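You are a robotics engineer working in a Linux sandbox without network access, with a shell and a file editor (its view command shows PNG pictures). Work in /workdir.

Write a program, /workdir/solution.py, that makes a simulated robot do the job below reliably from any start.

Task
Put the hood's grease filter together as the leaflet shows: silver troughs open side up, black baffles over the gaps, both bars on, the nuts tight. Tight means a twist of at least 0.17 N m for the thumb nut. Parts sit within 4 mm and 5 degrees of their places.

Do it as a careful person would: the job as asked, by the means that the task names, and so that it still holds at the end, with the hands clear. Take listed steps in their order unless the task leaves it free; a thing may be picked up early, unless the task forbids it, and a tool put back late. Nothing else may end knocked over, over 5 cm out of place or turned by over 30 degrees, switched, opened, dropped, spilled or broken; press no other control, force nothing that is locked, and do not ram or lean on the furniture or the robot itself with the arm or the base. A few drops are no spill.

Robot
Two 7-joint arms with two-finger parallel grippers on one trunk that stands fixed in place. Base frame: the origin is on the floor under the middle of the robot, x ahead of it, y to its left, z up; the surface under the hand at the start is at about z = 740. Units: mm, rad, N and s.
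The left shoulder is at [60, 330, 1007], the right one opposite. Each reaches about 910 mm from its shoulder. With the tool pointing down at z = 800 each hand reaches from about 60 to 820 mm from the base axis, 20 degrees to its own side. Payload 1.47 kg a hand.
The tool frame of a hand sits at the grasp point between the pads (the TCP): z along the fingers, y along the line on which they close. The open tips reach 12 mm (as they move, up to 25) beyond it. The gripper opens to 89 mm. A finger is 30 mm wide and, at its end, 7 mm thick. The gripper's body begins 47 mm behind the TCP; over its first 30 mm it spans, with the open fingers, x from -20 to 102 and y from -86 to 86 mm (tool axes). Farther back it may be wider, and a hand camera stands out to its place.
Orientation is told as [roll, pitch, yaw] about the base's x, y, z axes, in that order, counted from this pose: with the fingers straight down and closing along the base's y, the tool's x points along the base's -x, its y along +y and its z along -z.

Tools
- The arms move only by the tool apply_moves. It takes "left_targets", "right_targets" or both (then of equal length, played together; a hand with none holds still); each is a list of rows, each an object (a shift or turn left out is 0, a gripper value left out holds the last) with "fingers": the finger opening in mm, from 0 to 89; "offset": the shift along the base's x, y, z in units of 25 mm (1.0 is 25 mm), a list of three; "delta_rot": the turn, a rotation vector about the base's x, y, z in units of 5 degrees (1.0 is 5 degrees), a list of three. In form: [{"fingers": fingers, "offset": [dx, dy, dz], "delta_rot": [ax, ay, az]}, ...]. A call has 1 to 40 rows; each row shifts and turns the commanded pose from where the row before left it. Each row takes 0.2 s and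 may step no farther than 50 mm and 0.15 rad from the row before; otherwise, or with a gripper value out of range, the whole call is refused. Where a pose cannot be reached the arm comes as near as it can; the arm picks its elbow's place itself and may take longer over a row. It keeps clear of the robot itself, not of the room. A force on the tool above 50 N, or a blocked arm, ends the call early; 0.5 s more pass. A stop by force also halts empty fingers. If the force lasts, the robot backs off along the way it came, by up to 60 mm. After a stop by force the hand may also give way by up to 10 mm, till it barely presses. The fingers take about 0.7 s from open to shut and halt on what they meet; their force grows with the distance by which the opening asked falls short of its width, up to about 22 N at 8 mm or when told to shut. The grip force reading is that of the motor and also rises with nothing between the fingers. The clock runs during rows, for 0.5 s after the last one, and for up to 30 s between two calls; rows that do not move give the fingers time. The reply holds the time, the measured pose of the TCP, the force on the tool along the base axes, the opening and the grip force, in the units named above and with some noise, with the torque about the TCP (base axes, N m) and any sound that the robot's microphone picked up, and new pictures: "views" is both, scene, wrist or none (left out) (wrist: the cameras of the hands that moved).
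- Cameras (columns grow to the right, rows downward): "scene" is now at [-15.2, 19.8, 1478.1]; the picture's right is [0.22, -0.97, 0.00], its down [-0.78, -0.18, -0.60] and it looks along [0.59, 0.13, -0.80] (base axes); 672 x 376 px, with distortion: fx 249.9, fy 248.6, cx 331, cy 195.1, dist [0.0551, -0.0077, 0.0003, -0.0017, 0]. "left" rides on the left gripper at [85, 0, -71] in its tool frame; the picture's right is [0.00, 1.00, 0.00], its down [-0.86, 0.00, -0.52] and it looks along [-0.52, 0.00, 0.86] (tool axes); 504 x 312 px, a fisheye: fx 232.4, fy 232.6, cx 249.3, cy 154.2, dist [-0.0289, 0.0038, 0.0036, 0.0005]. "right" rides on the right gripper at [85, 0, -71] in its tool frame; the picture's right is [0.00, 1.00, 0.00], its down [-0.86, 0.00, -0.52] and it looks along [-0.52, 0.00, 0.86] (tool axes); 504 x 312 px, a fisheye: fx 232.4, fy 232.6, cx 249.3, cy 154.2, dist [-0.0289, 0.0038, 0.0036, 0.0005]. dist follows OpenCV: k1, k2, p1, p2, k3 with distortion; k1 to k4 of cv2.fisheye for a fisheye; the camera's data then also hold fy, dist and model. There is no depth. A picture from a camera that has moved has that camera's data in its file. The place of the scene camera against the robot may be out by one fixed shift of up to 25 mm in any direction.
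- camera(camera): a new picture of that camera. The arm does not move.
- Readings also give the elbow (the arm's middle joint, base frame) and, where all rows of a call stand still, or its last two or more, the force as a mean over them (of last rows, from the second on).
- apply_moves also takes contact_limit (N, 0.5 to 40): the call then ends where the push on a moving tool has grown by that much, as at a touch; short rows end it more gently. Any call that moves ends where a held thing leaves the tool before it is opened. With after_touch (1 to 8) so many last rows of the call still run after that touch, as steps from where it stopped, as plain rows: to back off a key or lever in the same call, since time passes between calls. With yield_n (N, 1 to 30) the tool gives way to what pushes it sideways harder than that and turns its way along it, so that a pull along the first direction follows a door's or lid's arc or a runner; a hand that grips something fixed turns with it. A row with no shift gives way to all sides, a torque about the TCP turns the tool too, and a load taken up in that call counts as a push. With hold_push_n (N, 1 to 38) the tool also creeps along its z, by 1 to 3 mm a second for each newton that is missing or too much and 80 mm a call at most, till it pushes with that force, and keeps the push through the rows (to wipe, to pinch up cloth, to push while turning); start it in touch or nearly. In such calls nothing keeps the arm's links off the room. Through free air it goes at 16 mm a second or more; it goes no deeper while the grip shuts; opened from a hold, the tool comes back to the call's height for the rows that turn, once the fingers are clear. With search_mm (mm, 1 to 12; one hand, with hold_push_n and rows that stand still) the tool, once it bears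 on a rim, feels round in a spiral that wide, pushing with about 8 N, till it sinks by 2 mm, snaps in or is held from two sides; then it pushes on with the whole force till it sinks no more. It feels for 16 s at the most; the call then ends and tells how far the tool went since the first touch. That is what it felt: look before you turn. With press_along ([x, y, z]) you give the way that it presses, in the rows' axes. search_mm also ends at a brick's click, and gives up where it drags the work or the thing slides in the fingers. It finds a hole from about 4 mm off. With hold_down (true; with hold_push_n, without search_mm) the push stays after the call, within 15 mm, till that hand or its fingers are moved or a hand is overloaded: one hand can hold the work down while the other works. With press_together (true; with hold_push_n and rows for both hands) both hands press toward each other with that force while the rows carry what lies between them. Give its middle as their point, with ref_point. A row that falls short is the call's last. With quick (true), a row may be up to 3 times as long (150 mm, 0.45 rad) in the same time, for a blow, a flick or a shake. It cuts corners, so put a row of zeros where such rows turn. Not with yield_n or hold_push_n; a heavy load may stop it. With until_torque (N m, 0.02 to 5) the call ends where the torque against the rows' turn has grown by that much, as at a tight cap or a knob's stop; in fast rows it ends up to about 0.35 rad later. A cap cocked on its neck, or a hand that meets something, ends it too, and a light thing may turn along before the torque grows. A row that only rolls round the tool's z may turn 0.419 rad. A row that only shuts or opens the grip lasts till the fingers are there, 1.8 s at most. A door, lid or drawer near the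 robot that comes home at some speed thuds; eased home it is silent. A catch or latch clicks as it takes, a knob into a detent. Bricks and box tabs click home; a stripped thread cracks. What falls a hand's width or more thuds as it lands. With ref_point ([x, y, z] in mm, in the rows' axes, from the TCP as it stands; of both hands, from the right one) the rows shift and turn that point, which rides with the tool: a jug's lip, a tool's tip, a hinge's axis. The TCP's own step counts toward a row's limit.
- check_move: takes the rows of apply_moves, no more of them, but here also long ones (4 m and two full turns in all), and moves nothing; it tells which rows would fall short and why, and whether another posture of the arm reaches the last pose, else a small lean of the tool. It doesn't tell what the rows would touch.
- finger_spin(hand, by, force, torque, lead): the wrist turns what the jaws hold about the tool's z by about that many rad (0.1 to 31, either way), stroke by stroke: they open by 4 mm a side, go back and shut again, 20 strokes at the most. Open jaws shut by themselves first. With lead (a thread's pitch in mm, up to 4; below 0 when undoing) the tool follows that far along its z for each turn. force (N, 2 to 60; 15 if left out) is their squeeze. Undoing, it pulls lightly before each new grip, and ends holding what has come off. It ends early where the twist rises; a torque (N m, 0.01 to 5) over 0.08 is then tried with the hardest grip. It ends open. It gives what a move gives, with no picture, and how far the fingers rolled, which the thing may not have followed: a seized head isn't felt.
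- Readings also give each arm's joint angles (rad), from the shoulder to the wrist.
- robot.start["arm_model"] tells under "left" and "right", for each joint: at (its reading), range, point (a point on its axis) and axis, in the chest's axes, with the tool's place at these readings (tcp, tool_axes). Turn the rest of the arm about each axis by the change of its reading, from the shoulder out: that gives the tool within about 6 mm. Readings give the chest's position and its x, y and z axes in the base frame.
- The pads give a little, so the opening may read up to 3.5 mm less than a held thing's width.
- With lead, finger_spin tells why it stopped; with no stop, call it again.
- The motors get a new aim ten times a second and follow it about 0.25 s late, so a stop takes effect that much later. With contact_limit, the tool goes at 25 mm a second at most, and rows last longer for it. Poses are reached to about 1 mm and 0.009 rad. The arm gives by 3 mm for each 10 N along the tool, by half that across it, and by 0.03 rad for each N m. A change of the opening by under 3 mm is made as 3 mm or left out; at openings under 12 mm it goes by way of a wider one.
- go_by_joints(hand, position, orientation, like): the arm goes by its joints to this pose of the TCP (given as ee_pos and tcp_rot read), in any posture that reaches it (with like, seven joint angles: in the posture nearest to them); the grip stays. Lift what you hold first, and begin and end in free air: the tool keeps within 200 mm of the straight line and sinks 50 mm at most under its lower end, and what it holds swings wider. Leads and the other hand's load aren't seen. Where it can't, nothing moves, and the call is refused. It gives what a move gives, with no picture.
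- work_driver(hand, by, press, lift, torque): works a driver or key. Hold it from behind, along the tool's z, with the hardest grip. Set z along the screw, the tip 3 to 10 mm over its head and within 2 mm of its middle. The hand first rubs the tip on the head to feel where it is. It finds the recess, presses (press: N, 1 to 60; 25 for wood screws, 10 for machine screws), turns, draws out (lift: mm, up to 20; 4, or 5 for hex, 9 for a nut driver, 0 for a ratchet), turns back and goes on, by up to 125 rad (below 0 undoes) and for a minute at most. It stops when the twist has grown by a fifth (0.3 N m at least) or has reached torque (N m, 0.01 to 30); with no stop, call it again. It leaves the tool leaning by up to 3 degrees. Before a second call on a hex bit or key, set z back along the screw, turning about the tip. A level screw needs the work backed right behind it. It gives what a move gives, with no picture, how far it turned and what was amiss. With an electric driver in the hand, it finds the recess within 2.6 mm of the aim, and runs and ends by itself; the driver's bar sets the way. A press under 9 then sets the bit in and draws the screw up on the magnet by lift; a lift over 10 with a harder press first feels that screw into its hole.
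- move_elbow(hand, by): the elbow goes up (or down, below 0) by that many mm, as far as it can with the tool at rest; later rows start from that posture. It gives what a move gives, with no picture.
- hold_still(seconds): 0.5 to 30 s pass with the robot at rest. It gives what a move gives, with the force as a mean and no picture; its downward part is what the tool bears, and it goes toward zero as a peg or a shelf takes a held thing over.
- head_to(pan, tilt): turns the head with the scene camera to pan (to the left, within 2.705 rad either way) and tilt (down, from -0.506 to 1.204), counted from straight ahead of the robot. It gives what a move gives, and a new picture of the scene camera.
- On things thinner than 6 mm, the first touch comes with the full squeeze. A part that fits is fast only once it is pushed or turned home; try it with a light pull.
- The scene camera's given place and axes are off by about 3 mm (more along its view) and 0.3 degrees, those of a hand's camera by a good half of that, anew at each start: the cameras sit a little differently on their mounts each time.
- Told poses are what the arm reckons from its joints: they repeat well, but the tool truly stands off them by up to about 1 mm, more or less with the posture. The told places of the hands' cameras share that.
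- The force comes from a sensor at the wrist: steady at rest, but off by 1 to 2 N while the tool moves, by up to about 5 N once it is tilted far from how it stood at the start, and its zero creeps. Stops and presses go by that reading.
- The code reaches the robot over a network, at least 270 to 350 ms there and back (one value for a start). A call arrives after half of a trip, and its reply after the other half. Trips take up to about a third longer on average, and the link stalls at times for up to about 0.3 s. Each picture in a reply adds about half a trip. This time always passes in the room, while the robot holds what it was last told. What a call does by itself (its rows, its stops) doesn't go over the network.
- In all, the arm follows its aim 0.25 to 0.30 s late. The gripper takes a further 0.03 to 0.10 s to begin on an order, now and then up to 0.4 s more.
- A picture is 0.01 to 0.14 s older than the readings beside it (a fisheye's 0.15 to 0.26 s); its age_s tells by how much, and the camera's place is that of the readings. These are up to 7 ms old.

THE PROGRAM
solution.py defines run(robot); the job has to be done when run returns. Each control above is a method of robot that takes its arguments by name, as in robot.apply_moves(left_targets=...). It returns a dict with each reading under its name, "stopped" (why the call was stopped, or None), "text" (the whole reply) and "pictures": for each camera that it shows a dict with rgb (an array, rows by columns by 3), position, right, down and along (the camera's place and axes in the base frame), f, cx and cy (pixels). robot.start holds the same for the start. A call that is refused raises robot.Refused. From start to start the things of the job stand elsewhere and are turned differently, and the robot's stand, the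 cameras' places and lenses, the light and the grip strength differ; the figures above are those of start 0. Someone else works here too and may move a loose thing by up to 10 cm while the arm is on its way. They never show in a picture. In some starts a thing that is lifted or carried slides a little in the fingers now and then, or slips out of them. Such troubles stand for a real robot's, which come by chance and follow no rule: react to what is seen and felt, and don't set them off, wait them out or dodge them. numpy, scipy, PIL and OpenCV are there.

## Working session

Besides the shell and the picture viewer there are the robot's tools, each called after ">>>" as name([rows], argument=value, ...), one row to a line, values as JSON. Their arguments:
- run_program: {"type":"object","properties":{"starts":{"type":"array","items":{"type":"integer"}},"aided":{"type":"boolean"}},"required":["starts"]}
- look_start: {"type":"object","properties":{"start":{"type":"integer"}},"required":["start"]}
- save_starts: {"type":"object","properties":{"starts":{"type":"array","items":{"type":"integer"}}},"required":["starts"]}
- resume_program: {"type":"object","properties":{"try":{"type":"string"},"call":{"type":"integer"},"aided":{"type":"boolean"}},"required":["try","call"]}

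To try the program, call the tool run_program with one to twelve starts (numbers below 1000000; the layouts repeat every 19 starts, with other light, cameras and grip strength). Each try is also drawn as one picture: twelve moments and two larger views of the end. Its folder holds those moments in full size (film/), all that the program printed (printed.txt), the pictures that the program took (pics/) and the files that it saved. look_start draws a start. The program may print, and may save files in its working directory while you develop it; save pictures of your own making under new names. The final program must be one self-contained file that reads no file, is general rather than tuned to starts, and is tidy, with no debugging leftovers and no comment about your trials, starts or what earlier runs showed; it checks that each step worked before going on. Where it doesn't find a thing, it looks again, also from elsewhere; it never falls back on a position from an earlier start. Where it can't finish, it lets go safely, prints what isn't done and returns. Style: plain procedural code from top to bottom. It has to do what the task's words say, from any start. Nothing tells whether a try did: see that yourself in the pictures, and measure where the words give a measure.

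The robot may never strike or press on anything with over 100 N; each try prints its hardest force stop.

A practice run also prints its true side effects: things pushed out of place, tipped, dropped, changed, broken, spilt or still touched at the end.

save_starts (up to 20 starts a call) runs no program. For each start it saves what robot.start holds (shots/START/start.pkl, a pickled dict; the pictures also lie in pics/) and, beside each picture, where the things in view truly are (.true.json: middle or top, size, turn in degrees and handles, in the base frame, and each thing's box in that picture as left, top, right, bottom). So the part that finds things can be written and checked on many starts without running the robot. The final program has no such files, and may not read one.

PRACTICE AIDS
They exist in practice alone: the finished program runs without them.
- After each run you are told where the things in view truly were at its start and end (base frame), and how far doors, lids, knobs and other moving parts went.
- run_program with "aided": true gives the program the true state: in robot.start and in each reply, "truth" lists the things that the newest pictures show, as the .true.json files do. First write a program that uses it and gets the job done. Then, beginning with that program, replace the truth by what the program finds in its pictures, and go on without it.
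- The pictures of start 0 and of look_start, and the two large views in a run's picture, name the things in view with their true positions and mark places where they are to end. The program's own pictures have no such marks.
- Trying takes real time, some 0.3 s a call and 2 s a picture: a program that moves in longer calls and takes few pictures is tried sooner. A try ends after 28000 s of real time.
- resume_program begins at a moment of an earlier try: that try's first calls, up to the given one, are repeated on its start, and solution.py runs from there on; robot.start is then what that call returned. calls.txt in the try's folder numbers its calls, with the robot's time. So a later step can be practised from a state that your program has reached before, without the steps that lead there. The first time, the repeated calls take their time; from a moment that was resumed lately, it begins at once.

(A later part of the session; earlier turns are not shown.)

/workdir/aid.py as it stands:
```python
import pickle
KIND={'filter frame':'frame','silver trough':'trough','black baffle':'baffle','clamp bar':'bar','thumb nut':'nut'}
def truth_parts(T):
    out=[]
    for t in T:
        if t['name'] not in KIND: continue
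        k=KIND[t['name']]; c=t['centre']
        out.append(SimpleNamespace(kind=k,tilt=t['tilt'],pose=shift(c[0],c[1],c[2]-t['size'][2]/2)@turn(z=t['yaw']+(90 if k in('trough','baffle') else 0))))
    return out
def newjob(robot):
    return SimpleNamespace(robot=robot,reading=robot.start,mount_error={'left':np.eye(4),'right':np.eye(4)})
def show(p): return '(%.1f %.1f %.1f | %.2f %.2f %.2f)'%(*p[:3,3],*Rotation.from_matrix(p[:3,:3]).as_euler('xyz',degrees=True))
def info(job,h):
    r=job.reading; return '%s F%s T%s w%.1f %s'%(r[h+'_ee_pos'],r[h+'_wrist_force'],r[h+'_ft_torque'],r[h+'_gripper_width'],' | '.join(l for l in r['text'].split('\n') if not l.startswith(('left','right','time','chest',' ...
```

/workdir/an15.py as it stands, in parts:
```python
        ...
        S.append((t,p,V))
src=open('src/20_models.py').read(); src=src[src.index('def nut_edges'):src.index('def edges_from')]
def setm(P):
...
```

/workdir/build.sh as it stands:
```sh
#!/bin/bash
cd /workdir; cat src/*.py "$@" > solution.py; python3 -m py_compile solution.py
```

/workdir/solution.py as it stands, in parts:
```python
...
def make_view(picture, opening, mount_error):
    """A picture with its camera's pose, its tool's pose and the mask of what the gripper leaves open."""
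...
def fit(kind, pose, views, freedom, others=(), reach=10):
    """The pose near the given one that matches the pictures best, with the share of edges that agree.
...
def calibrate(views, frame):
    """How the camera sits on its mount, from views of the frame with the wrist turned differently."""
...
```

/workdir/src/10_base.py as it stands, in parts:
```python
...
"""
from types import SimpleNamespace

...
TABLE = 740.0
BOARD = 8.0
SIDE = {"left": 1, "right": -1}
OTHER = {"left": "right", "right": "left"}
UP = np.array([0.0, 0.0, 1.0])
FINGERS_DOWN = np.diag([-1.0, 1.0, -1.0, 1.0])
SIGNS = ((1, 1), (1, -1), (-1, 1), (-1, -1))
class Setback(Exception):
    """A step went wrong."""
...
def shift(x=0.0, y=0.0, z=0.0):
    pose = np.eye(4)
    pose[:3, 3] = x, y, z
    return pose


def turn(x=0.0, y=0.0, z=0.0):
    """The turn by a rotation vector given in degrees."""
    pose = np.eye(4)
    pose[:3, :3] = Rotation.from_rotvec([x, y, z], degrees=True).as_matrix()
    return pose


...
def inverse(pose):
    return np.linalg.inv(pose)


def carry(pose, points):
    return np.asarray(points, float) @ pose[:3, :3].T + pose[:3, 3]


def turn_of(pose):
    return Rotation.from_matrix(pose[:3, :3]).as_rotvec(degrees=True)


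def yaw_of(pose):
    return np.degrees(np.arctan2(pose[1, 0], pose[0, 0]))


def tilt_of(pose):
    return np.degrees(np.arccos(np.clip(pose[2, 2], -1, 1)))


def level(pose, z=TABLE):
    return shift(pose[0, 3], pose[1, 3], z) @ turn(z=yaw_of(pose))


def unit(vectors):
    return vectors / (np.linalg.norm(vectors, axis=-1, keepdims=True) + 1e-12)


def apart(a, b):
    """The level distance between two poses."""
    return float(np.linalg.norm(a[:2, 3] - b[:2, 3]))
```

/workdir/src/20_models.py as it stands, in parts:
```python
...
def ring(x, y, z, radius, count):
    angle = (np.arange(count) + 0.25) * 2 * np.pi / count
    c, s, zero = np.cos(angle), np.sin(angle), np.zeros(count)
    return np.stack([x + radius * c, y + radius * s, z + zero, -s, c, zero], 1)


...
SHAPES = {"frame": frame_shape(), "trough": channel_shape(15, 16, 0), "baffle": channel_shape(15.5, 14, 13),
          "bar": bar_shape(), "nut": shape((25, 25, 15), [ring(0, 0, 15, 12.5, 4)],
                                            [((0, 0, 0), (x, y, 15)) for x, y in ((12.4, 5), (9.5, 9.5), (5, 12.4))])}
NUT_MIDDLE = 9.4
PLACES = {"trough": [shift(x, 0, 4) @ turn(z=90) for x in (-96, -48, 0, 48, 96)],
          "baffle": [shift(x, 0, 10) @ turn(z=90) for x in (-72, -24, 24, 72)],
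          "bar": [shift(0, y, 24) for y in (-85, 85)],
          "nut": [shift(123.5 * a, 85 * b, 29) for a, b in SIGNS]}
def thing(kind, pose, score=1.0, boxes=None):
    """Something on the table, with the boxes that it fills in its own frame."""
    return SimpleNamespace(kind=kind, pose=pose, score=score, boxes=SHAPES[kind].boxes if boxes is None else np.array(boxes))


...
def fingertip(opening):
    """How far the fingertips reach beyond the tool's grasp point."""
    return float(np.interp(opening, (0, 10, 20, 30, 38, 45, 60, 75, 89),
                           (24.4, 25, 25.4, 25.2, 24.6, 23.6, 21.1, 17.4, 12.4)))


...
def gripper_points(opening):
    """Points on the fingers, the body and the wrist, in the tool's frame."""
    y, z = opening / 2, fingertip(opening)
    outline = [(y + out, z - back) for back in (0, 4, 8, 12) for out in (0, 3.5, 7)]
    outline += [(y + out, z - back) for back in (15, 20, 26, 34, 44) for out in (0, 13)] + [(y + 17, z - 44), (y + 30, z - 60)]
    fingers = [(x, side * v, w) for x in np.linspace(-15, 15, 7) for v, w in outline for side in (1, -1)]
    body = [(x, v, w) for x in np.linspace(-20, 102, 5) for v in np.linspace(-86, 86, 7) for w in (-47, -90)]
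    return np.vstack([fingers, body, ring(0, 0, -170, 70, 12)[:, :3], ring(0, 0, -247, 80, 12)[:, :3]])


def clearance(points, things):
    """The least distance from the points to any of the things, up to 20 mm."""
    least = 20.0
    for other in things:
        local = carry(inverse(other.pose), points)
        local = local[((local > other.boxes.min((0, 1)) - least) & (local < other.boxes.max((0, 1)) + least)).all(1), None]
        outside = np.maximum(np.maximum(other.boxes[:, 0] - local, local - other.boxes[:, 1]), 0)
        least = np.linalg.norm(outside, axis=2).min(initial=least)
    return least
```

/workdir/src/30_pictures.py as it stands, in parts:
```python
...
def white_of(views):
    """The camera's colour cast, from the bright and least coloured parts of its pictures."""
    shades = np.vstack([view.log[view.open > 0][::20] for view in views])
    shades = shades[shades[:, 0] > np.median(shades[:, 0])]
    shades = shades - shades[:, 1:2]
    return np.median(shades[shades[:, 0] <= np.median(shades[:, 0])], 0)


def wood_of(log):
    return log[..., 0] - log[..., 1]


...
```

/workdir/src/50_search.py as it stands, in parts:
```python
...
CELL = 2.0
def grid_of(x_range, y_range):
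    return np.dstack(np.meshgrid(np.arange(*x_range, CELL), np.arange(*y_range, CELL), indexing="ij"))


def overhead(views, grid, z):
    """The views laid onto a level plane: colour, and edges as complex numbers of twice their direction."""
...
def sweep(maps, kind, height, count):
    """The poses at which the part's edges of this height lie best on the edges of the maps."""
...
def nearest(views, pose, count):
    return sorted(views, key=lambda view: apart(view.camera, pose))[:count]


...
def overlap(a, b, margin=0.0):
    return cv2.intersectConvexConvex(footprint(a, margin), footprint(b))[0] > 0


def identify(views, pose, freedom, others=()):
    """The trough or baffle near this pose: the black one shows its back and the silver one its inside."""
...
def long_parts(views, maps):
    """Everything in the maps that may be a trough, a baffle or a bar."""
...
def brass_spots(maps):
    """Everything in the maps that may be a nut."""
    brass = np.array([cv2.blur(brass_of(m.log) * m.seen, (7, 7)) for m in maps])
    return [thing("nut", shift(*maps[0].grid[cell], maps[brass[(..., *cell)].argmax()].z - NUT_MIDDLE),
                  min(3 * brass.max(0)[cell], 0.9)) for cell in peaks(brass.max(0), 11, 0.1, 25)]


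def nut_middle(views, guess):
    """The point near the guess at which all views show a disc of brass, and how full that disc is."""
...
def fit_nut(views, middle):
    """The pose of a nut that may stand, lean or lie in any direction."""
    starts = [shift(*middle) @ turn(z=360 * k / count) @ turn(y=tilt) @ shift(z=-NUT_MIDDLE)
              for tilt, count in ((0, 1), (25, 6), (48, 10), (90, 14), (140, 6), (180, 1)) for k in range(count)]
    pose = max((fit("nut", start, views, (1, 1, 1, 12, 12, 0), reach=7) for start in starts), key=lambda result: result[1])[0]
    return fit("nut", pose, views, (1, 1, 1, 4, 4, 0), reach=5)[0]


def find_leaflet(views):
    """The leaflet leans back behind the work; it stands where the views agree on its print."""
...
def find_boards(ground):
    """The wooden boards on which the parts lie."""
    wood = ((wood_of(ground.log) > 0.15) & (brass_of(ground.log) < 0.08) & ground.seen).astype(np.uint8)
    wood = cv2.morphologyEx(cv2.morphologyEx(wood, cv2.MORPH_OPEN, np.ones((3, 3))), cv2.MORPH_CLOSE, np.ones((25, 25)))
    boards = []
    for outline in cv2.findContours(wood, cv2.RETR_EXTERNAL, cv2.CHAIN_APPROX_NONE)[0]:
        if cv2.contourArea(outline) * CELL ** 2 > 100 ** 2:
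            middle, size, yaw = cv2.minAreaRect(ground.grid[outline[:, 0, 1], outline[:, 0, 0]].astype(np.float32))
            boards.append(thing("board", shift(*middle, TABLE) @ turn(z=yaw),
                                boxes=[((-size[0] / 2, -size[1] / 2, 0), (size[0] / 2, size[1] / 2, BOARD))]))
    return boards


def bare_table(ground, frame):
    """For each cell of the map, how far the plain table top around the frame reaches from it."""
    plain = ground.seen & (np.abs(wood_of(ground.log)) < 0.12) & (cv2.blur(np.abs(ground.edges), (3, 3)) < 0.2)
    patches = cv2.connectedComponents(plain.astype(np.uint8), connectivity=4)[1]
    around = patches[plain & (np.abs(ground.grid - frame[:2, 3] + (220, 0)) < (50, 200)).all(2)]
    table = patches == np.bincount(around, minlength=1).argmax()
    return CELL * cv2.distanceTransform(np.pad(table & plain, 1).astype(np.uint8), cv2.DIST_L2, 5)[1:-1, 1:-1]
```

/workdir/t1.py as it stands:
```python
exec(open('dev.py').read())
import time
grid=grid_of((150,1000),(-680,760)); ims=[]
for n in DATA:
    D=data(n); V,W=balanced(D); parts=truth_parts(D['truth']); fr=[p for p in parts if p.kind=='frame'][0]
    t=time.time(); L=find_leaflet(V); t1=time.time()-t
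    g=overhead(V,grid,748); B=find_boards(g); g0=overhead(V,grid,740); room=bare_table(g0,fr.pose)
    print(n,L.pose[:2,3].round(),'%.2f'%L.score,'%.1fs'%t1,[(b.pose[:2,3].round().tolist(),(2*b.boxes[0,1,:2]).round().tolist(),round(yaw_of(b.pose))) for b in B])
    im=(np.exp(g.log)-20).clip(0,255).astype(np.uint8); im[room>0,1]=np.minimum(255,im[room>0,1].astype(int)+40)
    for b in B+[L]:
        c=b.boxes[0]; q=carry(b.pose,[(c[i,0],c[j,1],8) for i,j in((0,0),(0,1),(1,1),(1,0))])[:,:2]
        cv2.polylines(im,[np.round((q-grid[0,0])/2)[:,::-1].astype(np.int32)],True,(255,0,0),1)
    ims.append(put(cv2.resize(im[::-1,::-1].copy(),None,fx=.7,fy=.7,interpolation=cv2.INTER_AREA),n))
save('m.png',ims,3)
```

View /workdir/tmp/m.png

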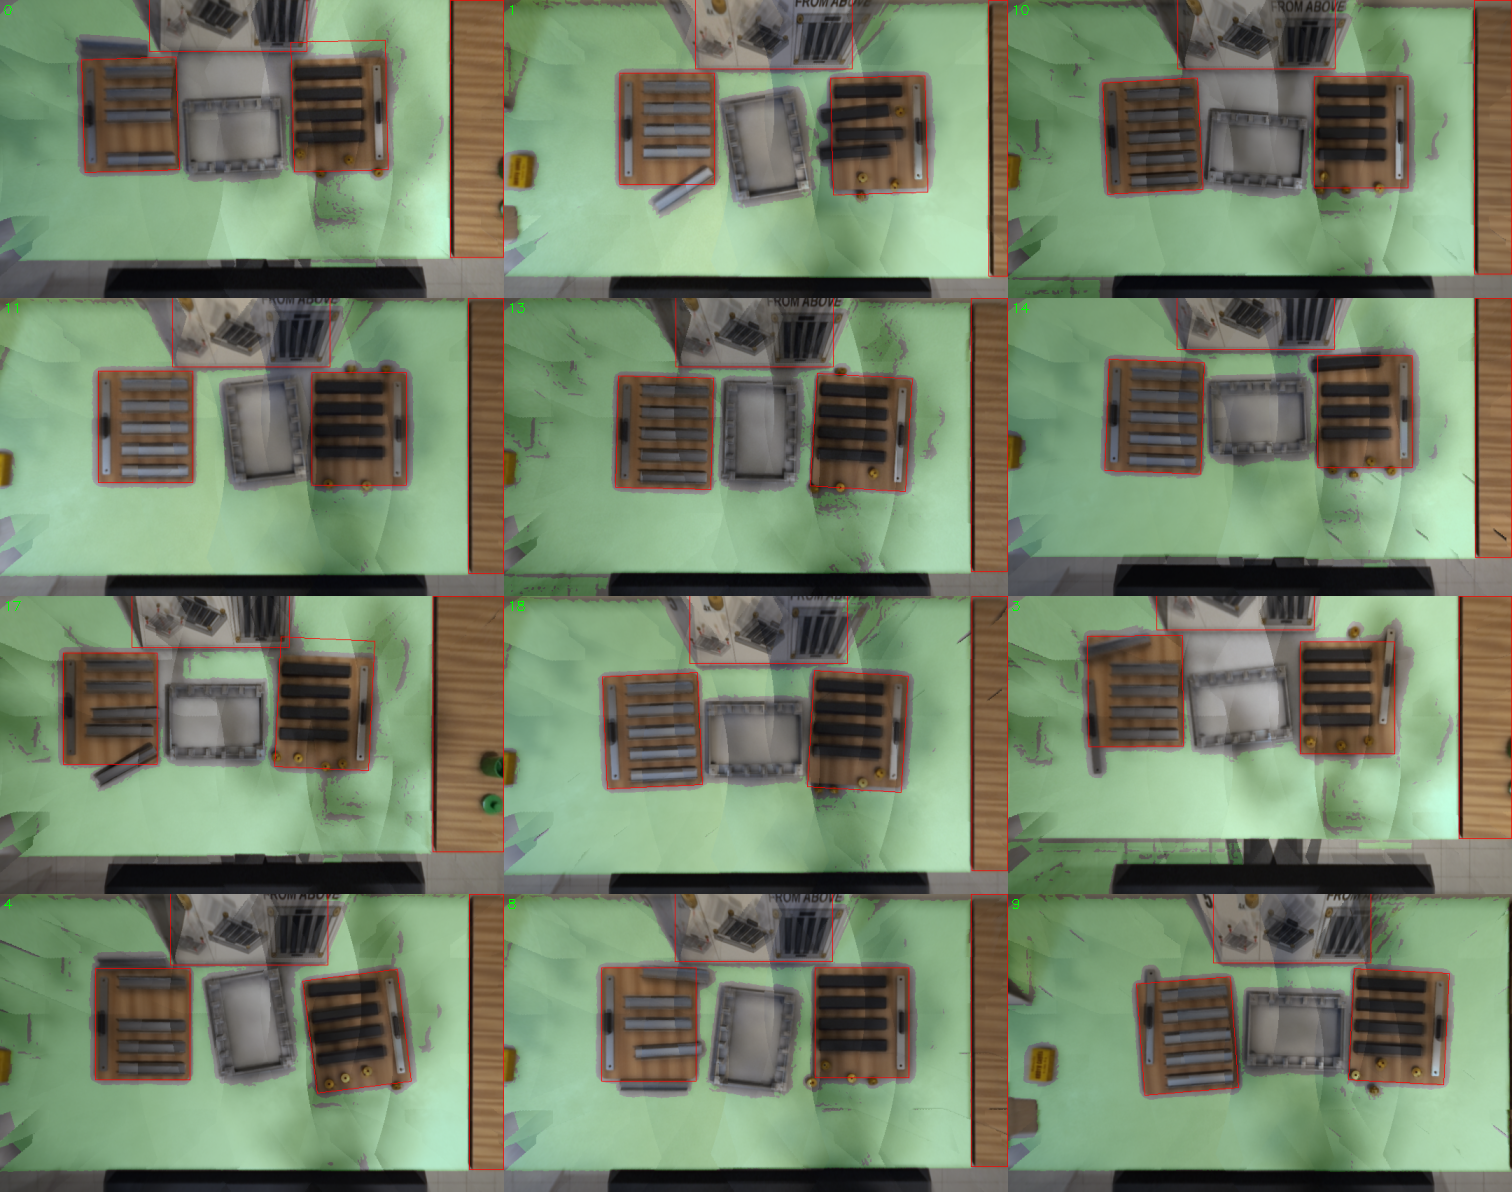

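```bash
cd /workdir && python3 - <<'E'
def sub(f,a,b,n=1):
    s=open(f).read(); assert a in s,(f,a); open(f,'w').write(s.replace(a,b) if n==0 else s.replace(a,b,n))
f='src/50_search.py'
sub(f,'''    wood = cv2.morphologyEx(cv2.morphologyEx(wood, cv2.MORPH_OPEN, np.ones((3, 3))), cv2.MORPH_CLOSE, np.ones((25, 25)))
''','''    for operation, size in ((cv2.MORPH_OPEN, 3), (cv2.MORPH_CLOSE, 25), (cv2.MORPH_OPEN, 61)):
        wood = cv2.morphologyEx(wood, operation, cv2.getStructuringElement(cv2.MORPH_ELLIPSE, (size, size)))
''')
sub(f,'''        if cv2.contourArea(outline) * CELL ** 2 > 100 ** 2:
            middle, size, yaw = cv2.minAreaRect(ground.grid[outline[:, 0, 1], outline[:, 0, 0]].astype(np.float32))
            boards.append(thing("board", shift(*middle, TABLE) @ turn(z=yaw),
                                boxes=[((-size[0] / 2, -size[1] / 2, 0), (size[0] / 2, size[1] / 2, BOARD))]))
''','''        middle, (length, width), yaw = cv2.minAreaRect(ground.grid[outline[:, 0, 1], outline[:, 0, 0]].astype(np.float32))
        boards.append(thing("board", shift(*middle, TABLE) @ turn(z=yaw),
                            boxes=[((-length / 2, -width / 2, 0), (length / 2, width / 2, BOARD))]))
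''')
s=open(f).read()
s=s[:s.index('def bare_table')]+'''def bare_spots(ground, margin):
    """The points of the map around which the table top is plain."""
    plain = ground.seen & (np.abs(wood_of(ground.log)) < 0.12) & (cv2.blur(np.abs(ground.edges), (3, 3)) < 0.28)
    return cv2.distanceTransform(np.pad(plain, 1).astype(np.uint8), cv2.DIST_L2, 5)[1:-1, 1:-1] * CELL > margin


'''
open(f,'w').write(s)
E
sed -i 's/room=bare_table(g0,fr.pose)/room=bare_spots(g0,30)/' t1.py; python3 t1.py | cut -c1-150
```

```text
0 [850. 106.] 0.90 1.2s [([671.0, 386.0], [322.0, 271.0], 1), ([672.0, -212.0], [321.0, 269.0], 1), ([631.0, -604.0], [152.0, 734.0], 90)]
1 [800. -12.] 0.96 1.3s [([630.0, 293.0], [316.0, 270.0], 0), ([620.0, -316.0], [319.0, 263.0], 1)]
10 [800.  50.] 0.91 1.3s [([621.0, -250.0], [268.0, 314.0], 90), ([610.0, 345.0], [317.0, 272.0], 3), ([596.0, -627.0], [106.0, 760.0], 90)]
11 [800.  40.] 0.98 1.2s [([631.0, 343.0], [270.0, 318.0], 90), ([626.0, -267.0], [269.0, 321.0], 89), ([605.0, -631.0], [98.0, 786.0], 90)]
13 [800.  44.] 0.92 1.2s [([614.0, 301.0], [271.0, 319.0], 89), ([614.0, -262.0], [271.0, 316.0], 87), ([608.0, -628.0], [780.0, 104.0], 0)]
14 [850.  51.] 0.92 1.2s [([672.0, -261.0], [270.0, 312.0], 90), ([660.0, 340.0], [271.0, 317.0], 88), ([628.0, -628.0], [104.0, 740.0], 90)]
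17 [850. 158.] 0.95 1.3s [([677.0, 444.0], [268.0, 318.0], 90), ([666.0, -168.0], [268.0, 318.0], 88), ([633.0, -579.0], [730.0, 202.0], 0)]
18 [805.   3.] 0.90 1.2s [([618.0, -253.0], [267.0, 320.0], 87), ([614.0, 335.0], [320.0, 271.0], 2), ([606.0, -629.0], [102.0, 784.0], 90)]
3 [900. 110.] 0.85 1.1s [([727.0, 395.0], [270.0, 314.0], 90), ([708.0, -212.0], [268.0, 320.0], 90), ([652.0, -605.0], [150.0, 692.0], 90)]
4 [795.  46.] 0.82 1.1s [([627.0, 351.0], [318.0, 270.0], 0), ([607.0, -262.0], [321.0, 272.0], 7), ([605.0, -631.0], [98.0, 786.0], 90)]
8 [805.  45.] 0.89 1.1s [([631.0, -264.0], [268.0, 314.0], 90), ([626.0, 345.0], [324.0, 270.0], 0), ([609.0, -628.0], [104.0, 778.0], 90)]
9 [800. -52.] 0.95 1.1s [([620.0, -357.0], [271.0, 319.0], 87), ([594.0, 246.0], [319.0, 269.0], 4)]
```

View /workdir/tmp/m.png

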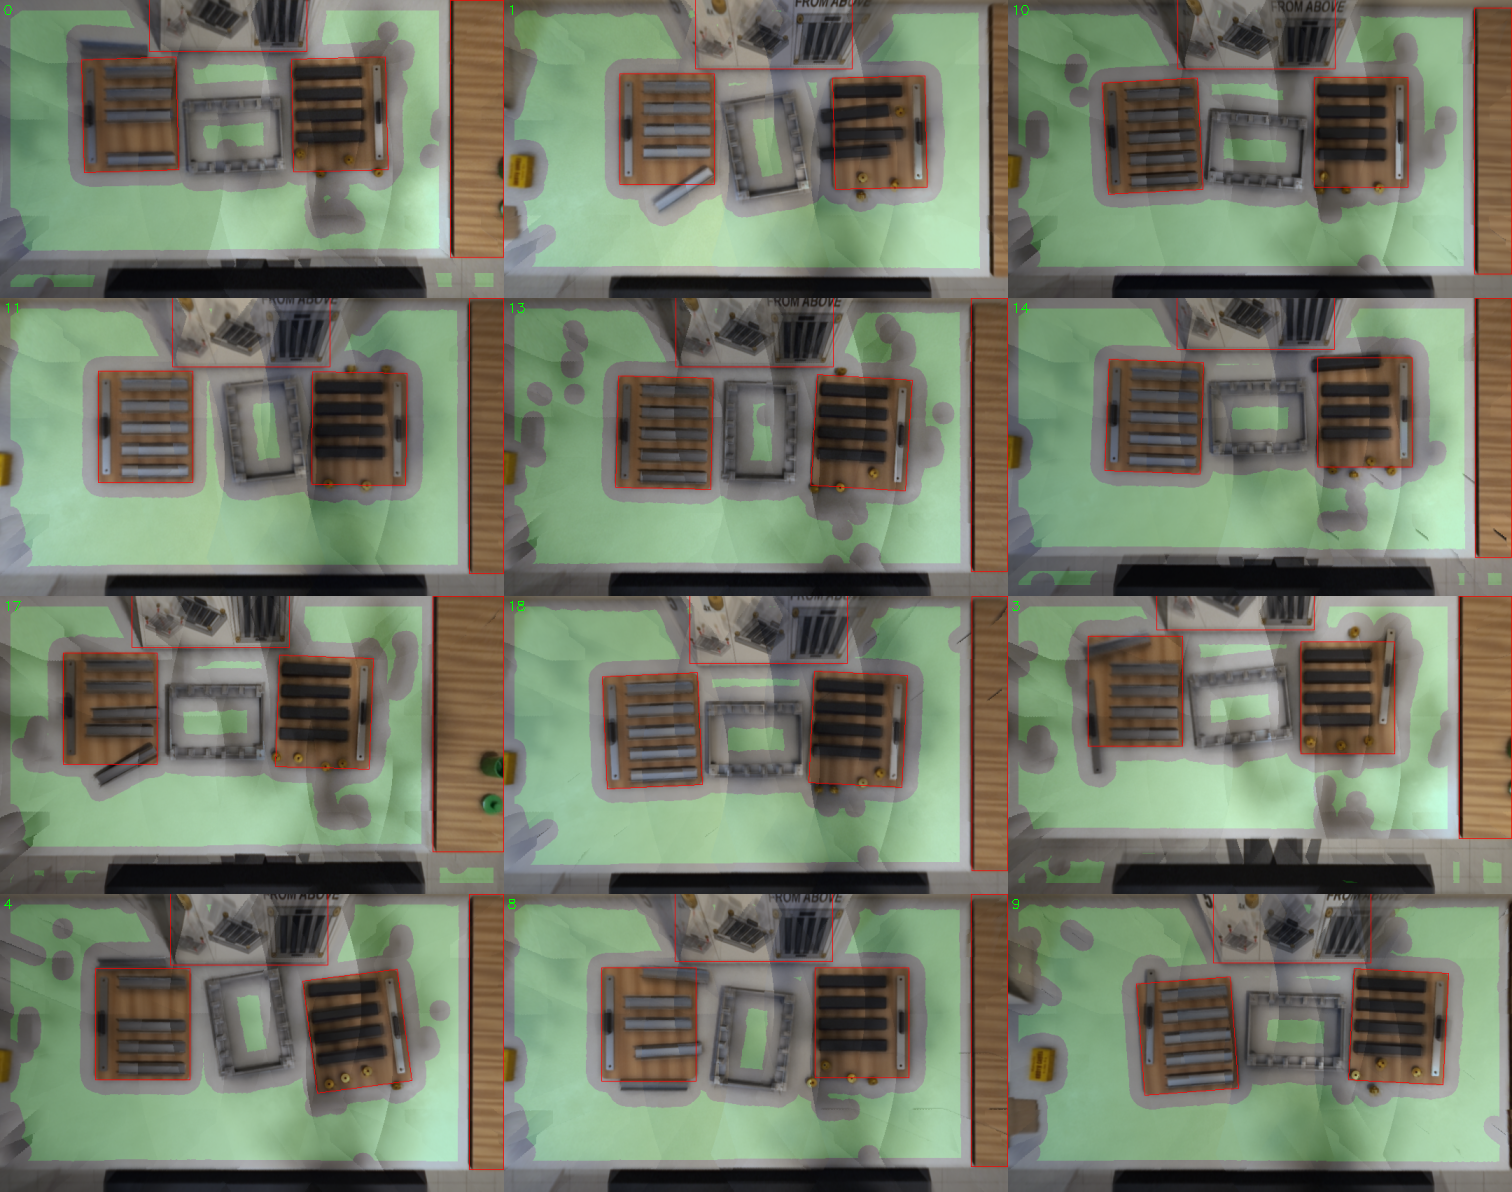

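```bash
cd /workdir && cat > src/60_arm.py <<'E'
# ---------------------------------------------------------------- moving the arms

def tool_pose(job, hand):
    pose = shift(*job.reading[hand + "_ee_pos"])
    pose[:3, :3] = Rotation.from_euler("xyz", job.reading[hand + "_tcp_rot"]).as_matrix()
    return pose @ FINGERS_DOWN


def opening(job, hand):
    return job.reading[hand + "_gripper_width"]


def upright(x, y, z, yaw):
    """The tool's pose with its fingers straight down."""
    return shift(x, y, z) @ turn(z=yaw) @ FINGERS_DOWN


def lean_and_yaw(hand, tool):
    """A tool's orientation as a lean after a yaw, the yaw counted within the range of the wrist."""
    axis = np.cross(UP, -tool[:3, 2])
    lean = unit(axis) * np.degrees(np.arctan2(np.linalg.norm(axis), -tool[2, 2]))
    yaw = yaw_of(turn(*-lean) @ tool @ FINGERS_DOWN)
    return lean, SIDE[hand] * ((SIDE[hand] * yaw + 25) % 360 - 25)


def wrist_strain(hand, tool):
    """By how many degrees the yaw lies outside the middle of the wrist's range."""
    return max(0.0, abs(SIDE[hand] * lean_and_yaw(hand, tool)[1] - 135) - 90)


def facing(hand, pose):
    """A long part's pose, taken from the end that suits the wrist."""
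    return min(pose, pose @ turn(z=180), key=lambda way: wrist_strain(hand, way @ FINGERS_DOWN))


def shoulder(hand):
    return shift(60, 330 * SIDE[hand], 1007)


def stretch(hand, tool):
    """The distance from the shoulder to the wrist that this pose needs; the arm gives 649 mm."""
    to_shoulder = shoulder(hand)[:3, 3] - carry(tool, (0, 0, -247))
    along = to_shoulder @ tool[:3, 2]
    return float(np.hypot(along, np.linalg.norm(to_shoulder - along * tool[:3, 2]) - 76))


def leaned(job, hand, tool, pivot):
    """The pose leaned back about the pivot as little as needed to be in reach and clear of the leaflet."""
    axis = np.cross(unit((pivot - shoulder(hand)[:3, 3]) * (1, 1, 0)), UP)
    body = gripper_points(45)[-BODY_POINTS:]
    for angle in np.arange(0, 56, 1.5):
        pose = shift(*pivot) @ turn(*axis * angle) @ shift(*-pivot) @ tool
        if stretch(hand, pose) <= FULL_REACH and clearance(carry(pose, body), [job.leaflet]) > 12:
            return pose, angle
    return None, None


def aloft(tool):
    """The pose raised until all of the gripper is above everything that lies on the table."""
    return shift(z=max(0.0, TABLE + 63 - carry(tool, gripper_points(60))[:, 2].min())) @ tool


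def row(start, end):
    return {"offset": ((end[:3, 3] - start[:3, 3]) / 25).tolist(), "delta_rot": (turn_of(end @ inverse(start)) / 5).tolist()}


def rows_through(hand, poses, step, degrees=7.5):
    """Rows that lead the tool through the poses in straight lines."""
    rows = []
    for start, end in zip(poses, poses[1:]):
        (lean0, yaw0), (lean1, yaw1) = lean_and_yaw(hand, start), lean_and_yaw(hand, end)
        way = end[:3, 3] - start[:3, 3]
        count = int(max(np.linalg.norm(way) / step, (abs(yaw1 - yaw0) + np.linalg.norm(lean1 - lean0)) / degrees)) + 1
        between = [shift(*start[:3, 3] + s * way) @ turn(*lean0 + s * (lean1 - lean0))
                   @ turn(z=yaw0 + s * (yaw1 - yaw0)) @ FINGERS_DOWN for s in np.linspace(0, 1, count + 1)]
        rows += [row(a, b) for a, b in zip(between, between[1:])]
    return rows


def in_reach(job, hand, tool):
    rows = rows_through(hand, [aloft(tool_pose(job, hand)), aloft(tool), tool], 100, 20)
    return "every row is in reach" in job.robot.check_move(**{hand + "_targets": rows})


def play(job, hand, rows):
    """Run the rows through free air."""
    for first in range(0, len(rows), 40):
        job.reading = job.robot.apply_moves(**{hand + "_targets": rows[first:first + 40]})
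        if job.reading["stopped"]:
            raise Setback(f"the {hand} arm was stopped: {job.reading['stopped']}")


def feel(job, hand, way, limit, step=4.0):
    """Shift the tool slowly until it meets a push of so many newtons; tell whether it met one."""
    count = min(40, int(np.linalg.norm(way) / step) + 1)
    rows = [{"offset": (np.array(way) / count / 25).tolist()}] * count
    job.reading = job.robot.apply_moves(**{hand + "_targets": rows}, contact_limit=limit)
    return bool(job.reading["stopped"])


def lift(job, hand, height):
    count = int(height / 15) + 1
    play(job, hand, [{"offset": [0, 0, height / count / 25]}] * count)


def rise(job, hand):
    height = (aloft(tool_pose(job, hand)) - tool_pose(job, hand))[2, 3]
    if height > 2:
        lift(job, hand, height)


def set_fingers(job, hand, width):
    play(job, hand, [{"fingers": float(min(width, 89))}, {}])


def travel(job, hand, tool, fingers=None):
    """Go up and across to above the pose. One hand works at a time while the other waits at its side."""
    if job.hand not in (None, hand):
        park(job, job.hand)
    job.hand = hand
    rise(job, hand)
    rows = rows_through(hand, [tool_pose(job, hand), aloft(tool)], 30)
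    if fingers is not None:
        rows[0]["fingers"] = float(fingers)
        rows += [{}] * (3 - len(rows))
    play(job, hand, rows)


def park(job, hand):
    """Bring the arm to its side of the table, in a posture from which the wrist can turn both ways."""
    if hand == job.hand:
        travel(job, hand, upright(400, 400 * SIDE[hand], 1000, 90 * SIDE[hand]))
    job.reading = job.robot.go_by_joints(hand=hand, position=[400, 400 * SIDE[hand], 1000],
                                         orientation=[0, 0, SIDE[hand] * np.pi / 2], like=[-0.2, -0.3, 0, 2.2, 0, 1.1, -1.8])
    job.hand = None


def unwind(job, hand):
    """Roll the wrist back to the middle of its range."""
    angle = SIDE[hand] * np.degrees(-1.0 - job.reading[hand + "_joint angles"][6])
    count = int(abs(angle) / 8) + 1
    play(job, hand, [{"delta_rot": [0, 0, angle / count / 5]}] * count)


def look(job, hand):
    job.reading = job.robot.camera(camera=hand)
    return make_view(job.reading["pictures"][hand], opening(job, hand), job.mount_error[hand], job.white[hand])


def look_from(job, hand, tools, target, fingers=None):
    """Views of the target from as near to these poses as the arm can come."""
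    views = []
    for tool in tools:
        tool = leaned(job, hand, tool, target[:3, 3])[0]
        if tool is not None:
            travel(job, hand, tool, None if views else fingers)
            views.append(look(job, hand))
    if not views:
        raise Setback("there is no place to look from")
    return views


def aim(job, hand, hold, goal, view, tolerance, lever=0.0):
    """Bring what rides at hold on the tool to the goal. Pictures tell the tool's pose finer than readings."""
    for _ in range(4):
        play(job, hand, rows_through(hand, [view.tool, goal @ inverse(hold)], 15))
        view = look(job, hand)
        error = inverse(goal) @ view.tool @ hold
        if max(abs(error[0, 3]), abs(error[1, 3]) + lever * abs(error[1, 0]) * 0.6) < tolerance:
            break
    dbg('   aim', _, show(error))  #DBG
    return view


E
cat > src/70_know.py <<'E'
# ---------------------------------------------------------------- knowing where things are

def seated(job):
    return [thing(kind, job.frame.pose @ PLACES[kind][number]) for kind, number in job.filled]


def everything(job, but=None):
    return [other for other in (job.frame, *seated(job), *job.loose) if other is not but]


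def empty_places(job, kind):
    return [number for number in range(len(PLACES[kind])) if (kind, number) not in job.filled]


def same_thing(a, b):
    """Whether two findings rest on the same marks in the pictures."""
    if "frame" in (a.kind, b.kind) or (a.kind == "nut") != (b.kind == "nut"):
        return False
    if a.kind == "nut":
        return apart(a.pose, b.pose) < 20
    return abs(a.pose[:3, 0] @ b.pose[:3, 0]) > 0.985 and overlap(a, b, -8)


def doubts_about(job, part):
    return sum(apart(part.pose, pose) < 20 for pose in job.doubts)


def pick_out(job, found):
    """The most credible findings, as many of each kind as are not yet in the frame."""
    def credit(part):
        crossed = part.kind != "nut" and any(overlap(part, other, -2) for other in everything(job) if other.kind != "nut")
        return part.score - 0.25 * crossed - 0.1 * doubts_about(job, part)

    job.loose = []
    while True:
        found = [part for part in found if part.score > 0.3
                 and sum(other.kind == part.kind for other in job.loose) < len(empty_places(job, part.kind))
                 and not any(same_thing(part, other) for other in everything(job))]
        if not found:
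            return
        job.loose.append(max(found, key=credit))


def survey(job, attempt):
    """Look over the whole table with both hands, from other points at each attempt."""
    ahead, aside = ((0, 0), (-70, 50), (-30, -50))[attempt % 3]
    views = []
    for hand in sorted(SIDE, key=lambda hand: hand != job.hand):
        own = []
        for x, y in ((520, 480), (680, 390), (520, 260), (680, 130), (520, 0)):
            travel(job, hand, upright(x + ahead, (y + aside) * SIDE[hand], 950, 90 * SIDE[hand]), None if own else 89)
            own.append(look(job, hand))
        cast = white_of(own)
        job.white[hand] = job.white[hand] + cast
        for view in own:
            view.log -= cast
        views += own
    take_stock(job, views)


def take_stock(job, views):
    grid = grid_of((150, 1000), (-680, 760))
    maps = [overhead(views, grid, TABLE + height) for height in (5, 14, 23, 32, 41)]
    job.leaflet, job.boards = find_leaflet(views), find_boards(maps[0])
    job.bare = SimpleNamespace(grid=grid, mask=bare_spots(overhead(views, grid, TABLE), 28))
    frames = [(merit, pose) for merit, pose in sweep(maps[2:3], "frame", 23, 5) if clearance(pose[None, :3, 3], [job.leaflet])]
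    if not frames:
        raise Setback("the frame is not in sight")
    pose = frames[0][1]
    job.frame = thing("frame", *fit("frame", pose, nearest(views, pose, 4), (3, 3, 0, 0, 0, 1)))
    pick_out(job, [part for part in long_parts(views, maps) + brass_spots(maps[1:])
                   if abs(part.pose[1, 3] - pose[1, 3]) < 580 and clearance(part.pose[None, :3, 3], [job.leaflet]) > 5])
    dbg_stock(job, frames)  #DBG


def calibrate_cameras(job):
    for hand in sorted(SIDE, key=lambda hand: hand != job.hand):
        if hand not in job.calibrated:
            x, y = job.frame.pose[:2, 3]
            views = look_from(job, hand, [upright(min(x, 620), y, TABLE + 110, SIDE[hand] * yaw) for yaw in (60, 150, 240)],
                              job.frame.pose)
            mount_error, pose = calibrate(views, job.frame.pose)
            scores = [fit("frame", pose, [view], (0.3, 0.3, 0, 0, 0, 0.1))[1] for view in views]
            dbg('cal', hand, show(mount_error), show(pose), np.round(scores, 2))  #DBG
            if len(views) < 3 or min(scores) < 0.5:
                raise Setback("the frame is not where it was seen")
            job.mount_error[hand], job.frame.pose = mount_error, pose
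            job.calibrated.add(hand)


def refit_frame(job, views, spread, in_front=()):
    others = everything(job, but=job.frame) + list(in_front)
    pose, score = fit("frame", job.frame.pose, views, (spread, spread, 0.4, 0.04, 0.04, spread / 3), others)
    dbg('   frame', show(pose), '%.2f' % score, err(job, 'frame', pose))  #DBG
    if score < 0.5:
        raise Setback("the frame is not where it was seen")
    job.frame.pose = level(pose)
    return pose


def locate(kind, pose, views, freedom, others):
    """Fit a long part, sliding it along its length for as long as that fits better."""
    best = fit(kind, pose, views, freedom, others)
    for way in (12, -12):
        for _ in range(9):
            slid = fit(kind, best[0] @ shift(way), views, np.minimum(np.r_[5, freedom[1:]], (5, 1, 1, 1, 0.5, 0.5)), others)
            if slid[1] < best[1] + 0.02:
                break
            best = slid
    return best


def settle(job, part, views):
    """Where a part lies nearly flat on the table or a board, take that for its exact height and tilt."""
    part.flat = False
    for floor in (TABLE, TABLE + BOARD):
        if tilt_of(part.pose) < (9 if part.kind == "nut" else 3) and abs(part.pose[2, 3] - floor) < 3:
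            start = level(shift(*carry(part.pose, (0, 0, 10))) @ turn(z=yaw_of(part.pose)), floor)
            part.pose = fit(part.kind, start, views, (1.5, 1, 0, 0, 0, 0.5), everything(job, but=part))[0]
            part.flat = True


def examine(job, hand, part):
    """Look closely at a loose part and at its neighbours."""
    others = everything(job, but=part)
    if part.kind == "nut":
        middle = carry(part.pose, (0, 0, NUT_MIDDLE))
        views = look_from(job, hand, [upright(*middle + 83 * UP, SIDE[hand] * yaw) @ shift(-15) for yaw in (250, 150, 50)],
                          shift(*middle), 89)
        middle, part.score = nut_middle(views, nut_middle(views, middle)[0])
        part.pose = fit_nut(views, middle)
    else:
        above = facing(hand, level(part.pose, part.pose[2, 3])) @ FINGERS_DOWN
        views = look_from(job, hand, [above @ shift(*offset) for offset in ((-60, -30, -100), (0, 0, -125), (30, 35, -75))],
                          part.pose, 89)
        part.pose, part.score = locate(part.kind, part.pose, views, (6, 3, 3, 6, 1.5, 1.5), others)
        if part.kind != "bar":
            part.score *= identify(views, part.pose, (1, 1, 1, 1, 0.5, 0.5), others).kind == part.kind
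    dbg('examine', hand, part.kind, show(part.pose), '%.2f' % part.score, err(job, part.kind, part.pose))  #DBG
    if part.score < 0.55:
        job.doubts.append(part.pose)
        raise Setback(f"the {part.kind} is not where it was seen")
    settle(job, part, views)
    for other in job.loose:
        if other is not part and overlap(part, other, 45):
            if other.kind == "nut":
                middle, score = nut_middle(views, carry(other.pose, (0, 0, NUT_MIDDLE)))
                pose = shift(*middle - NUT_MIDDLE * UP)
            else:
                pose, score = fit(other.kind, other.pose, views, (5, 2, 2, 3, 0.7, 1), everything(job, but=other))
            if score > 0.6:
                other.pose = pose


def look_at_frame(job, spread):
    hand = min(SIDE, key=lambda hand: apart(shoulder(hand), job.frame.pose) - 60 * (hand == job.hand))
    above = facing(hand, job.frame.pose) @ FINGERS_DOWN
    views = look_from(job, hand, [above @ shift(x, y, -120) for x, y in ((30, 45), (-70, -45))], job.frame.pose, 89)
    refit_frame(job, views, spread)
    return views


def check_seat(job, kind, number, views):
    """Make sure that a part sits in its place."""
    place = job.frame.pose @ PLACES[kind][number]
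    others = [other for other in everything(job) if other.kind != kind or apart(other.pose, place) > 1]
    pose, score = fit(kind, place, views, (1, 1, 2, 2, 2, 0) if kind == "nut" else (1.5, 1.5, 1.5, 1, 0.5, 0.7), others)
    error = inverse(place) @ pose
    dbg('   seat', kind, number, show(error), '%.2f' % score)  #DBG
    if score < 0.5 or np.linalg.norm(error[:3, 3]) > 3.2 or tilt_of(error) > 4.5:
        job.filled.remove((kind, number))
        raise Setback(f"a {kind} does not sit in its place")


E
cat > src/80_grip.py <<'E'
# ---------------------------------------------------------------- taking parts and setting them down

# The width between the pads, the height of the pinch on the part, how far the fingertips reach past
# it at best and at least, the pinch's offset along the part, and the height from which it is lowered.
HANDLING = {kind: SimpleNamespace(width=width, height=height, depth=depth, least=least, along=along, hover=hover)
            for kind, (width, height, depth, least, along, hover) in {
                "trough": (30, 10, 7.5, -2.5, -15, 24), "baffle": (31, 8, 5.5, -2.5, -15, 18),
                "bar": (11.5, 15, 7.5, -1, 0, 19), "nut": (24.8, NUT_MIDDLE, 4.8, 2, 0, 13),
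                "frame": (23, 17, 6, 0, 0, 0)}.items()}


def usual_hold(kind):
    """A part's pose in the tool's frame when it is held for fitting."""
    how = HANDLING[kind]
    return shift(how.along, 0, how.height - how.depth + fingertip(how.width)) @ FINGERS_DOWN


def righting_pitch(hold):
    """The pitch at which the tool comes nearest to holding the part upright, and the tilt that is left."""
    needed = np.degrees(np.arctan2(hold[0, 2], -hold[2, 2]))
    pitch = float(np.clip(needed, -25, 55))
    return pitch, abs(needed - pitch)


def pinches(job, part):
    """The ways to pinch a part: the pose between the pads, the width there, and a cost that is 0 for the usual way."""
    how = HANDLING[part.kind]
    if part.kind == "nut":
        middle = shift(*carry(part.pose, (0, 0, NUT_MIDDLE)))
        if tilt_of(part.pose) < 9 or tilt_of(part.pose) > 171:
            yaws = np.arange(0, 360, 30 if part.flat else 60)
        else:
            yaws = np.degrees(np.arctan2(part.pose[1, 2], part.pose[0, 2])) + np.array([0, 180])
        ways = [(0, 0)] if part.flat else [(pitch, x) for pitch in range(-25, 56, 10) for x in (-8, -4, 0, 4, 8)]
        return [(middle @ turn(z=yaw) @ FINGERS_DOWN @ turn(y=pitch) @ shift(x), how.width, (abs(pitch) + abs(x)) / 25)
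                for yaw in yaws for pitch, x in ways]
    if part.kind == "frame":
        ways = [(shift(132.6 * a, 0, how.height) @ turn(z=90), 4.7) for a in (1, -1)]
        ways += [(shift(24 * a, 88.5 * b, how.height), how.width) for a, b in SIGNS]
        ways += [(place @ shift(z=15), 11.5) for place in PLACES["bar"] if not empty_places(job, "nut")]
        ways = [(part.pose @ local, width) for local, width in ways]
        return [(pose @ turn(z=flip) @ FINGERS_DOWN, width, (pose[0, 3] + 4 * abs(pose[1, 3] - part.pose[1, 3])) / 50)
                for pose, width in ways for flip in (0, 180)]
    walls = [(0, how.width, 0)] + [(14.5 * side, 1, 4) for side in (1, -1) if part.kind == "trough"]
    return [(part.pose @ turn(z=flip) @ shift(along, across, how.height) @ FINGERS_DOWN, width, cost + abs(along - how.along) / 20)
            for flip in (0, 180) for along in ((-12, 0, 12) if part.kind == "bar" else range(-75, 76, 15))
            for across, width, cost in walls]


def grip_at(job, part, pinch, width):
    """The deepest grip at this pinch that keeps off the ground, with the opening that leaves the most room."""
    how = HANDLING[part.kind]
    askew = abs(pinch[:3, 1] @ part.pose[:3, 2]) * width / 2
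    around = everything(job) + [job.leaflet]
    for depth in np.arange(how.depth, how.least + askew, -1.2):
        tool = pinch @ shift(z=depth - fingertip(width))
        options = []
        for gap in (13, 9, 6):
            points = carry(tool, gripper_points(width + gap))
            swept = np.vstack([points, carry(tool, gripper_points(width))])
            if min(swept[:, 2].min() - TABLE, clearance(swept, job.boards)) > 1.3:
                options.append((min(clearance(points, around), 5), width + gap))
        if options and max(options)[0] > 1.5:
            room, wide = max(options)
            return SimpleNamespace(tool=tool, width=width, wide=wide, shallow=how.depth - depth + askew, room=room)
    return None


def plan_grip(job, hand, part):
    """The best grip that the hand can reach. It is exact if the part can be fitted straight from it."""
    grips = []
    for pinch, width, cost in pinches(job, part):
        tool, lean = leaned(job, hand, pinch @ shift(z=-20), pinch[:3, 3])
        grip = None if tool is None else grip_at(job, part, tool @ shift(z=20), width)
        if grip:
            grip.exact = part.flat and cost == 0 and lean == 0 and grip.shallow < 1.5
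            grip.cost = cost + lean / 5 + grip.shallow / 2 - 1.5 * grip.room + wrist_strain(hand, grip.tool) / 25 - 3 * grip.exact
            if part.kind == "nut":
                hold = inverse(grip.tool) @ part.pose
                pitch, tilt = righting_pitch(hold)
                points = np.vstack([carry(hold, (0, 0, NUT_MIDDLE)), gripper_points(width)])
                heights = carry(FINGERS_DOWN @ turn(y=pitch), points)[:, 2]
                grip.cost += tilt / 4 + abs(pitch) / 25 + max(0.0, heights[0] - NUT_MIDDLE - heights[1:].min()) / 2
            grips.append(grip)
    return next((grip for grip in sorted(grips, key=lambda grip: grip.cost)[:25] if in_reach(job, hand, grip.tool)), None)


def close_on(job, hand, part, grip):
    """Come in along the fingers, check that the part is still there, and shut them on it."""
    before = grip.tool @ shift(z=-32)
    travel(job, hand, grip.tool @ shift(z=-55), grip.wide)
    view = look(job, hand)
    if part.kind == "nut":
        pose, score = fit("nut", part.pose, [view], (1, 1, 1, 2, 2, 0))
    else:
        pose, score = locate(part.kind, part.pose, [view], (2, 1.5, 0.5, 0.5, 0.3, 0.7), everything(job, but=part))
    dbg('   grip', show(grip.tool @ FINGERS_DOWN), 'w%.0f/%.0f room %.1f shallow %.1f exact %d cost %.1f' % (grip.width, grip.wide, grip.room, grip.shallow, grip.exact, grip.cost), 'seen %.2f %.1f' % (score, apart(pose, part.pose)))  #DBG
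    if score < 0.4 or apart(pose, part.pose) > 5:
        raise Setback(f"the {part.kind} is no longer where it was")
    tips = shift(z=20)
    view = aim(job, hand, tips, before @ tips, view, 0.4)
    feel(job, hand, (grip.tool @ tips - view.tool @ tips)[:3, 3], 4)
    if np.linalg.norm((tool_pose(job, hand) - grip.tool)[:3, 3]) > 3.5:
        job.doubts.append(part.pose)
        raise Setback(f"the fingers met something on their way to the {part.kind}")
    set_fingers(job, hand, 0)
    dbg('   shut', info(job, hand))  #DBG
    if not -4 < opening(job, hand) - grip.width < 4 + grip.shallow:
        job.doubts.append(part.pose)
        raise Setback(f"the fingers did not get hold of the {part.kind}")


def take(job, hand, part, grip):
    close_on(job, hand, part, grip)
    job.loose = [other for other in job.loose if other is not part]
    job.held = SimpleNamespace(kind=part.kind, hold=inverse(grip.tool) @ part.pose, grip=grip)
    rise(job, hand)
    if not holding(job):
        raise Setback(f"the {part.kind} slipped out of the fingers")


def holding(job):
    return job.held is not None and opening(job, job.hand) > job.held.grip.width - 4.5


def release(job, width):
    job.held = None
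    set_fingers(job, job.hand, width)
    rise(job, job.hand)


def free_spots(job, next_hand, keep_free):
    """Poses of the tool at which the held part rests on bare table, the nearest to the frame first."""
    hand, held = job.hand, job.held
    pitch = righting_pitch(held.hold)[0]
    half = SHAPES[held.kind].size[0] / 2 * (held.kind != "nut")
    spine = carry(held.hold, [(x, 0, 8) for x in np.linspace(-half, half, 19)])
    around = everything(job) + job.boards + list(keep_free)
    spots = job.frame.pose[:2, 3] + np.mgrid[-340:-60:20, -400:401:25].reshape(2, -1).T
    for spot in sorted(spots, key=lambda spot: np.linalg.norm((spot - job.frame.pose[:2, 3]) * (3, 1))):
        for yaw in (90, 135, 180, 225, 270, 45) if held.kind == "nut" else (90,):
            tool = upright(0, 0, 0, SIDE[hand] * yaw) @ turn(y=pitch)
            tool = shift(*spot - carry(tool, spine[9])[:2], TABLE - carry(tool, gripper_points(25))[:, 2].min()) @ tool
            points = carry(tool, spine) * (1, 1, 0) + (TABLE + 5) * UP
            cells = np.clip((points[:, :2] - job.bare.grid[0, 0]) / CELL, 0, np.array(job.bare.mask.shape) - 1).astype(int)
            if (job.bare.mask[tuple(cells.T)].all() and clearance(points, around, 48) >= 48
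                    and clearance(carry(tool, gripper_points(50)), around) > 10
                    and 250 < stretch(hand, tool) < EASY_REACH and apart(shoulder(next_hand), shift(*spot)) < 640):
                yield tool


def set_down(job, next_hand, keep_free=()):
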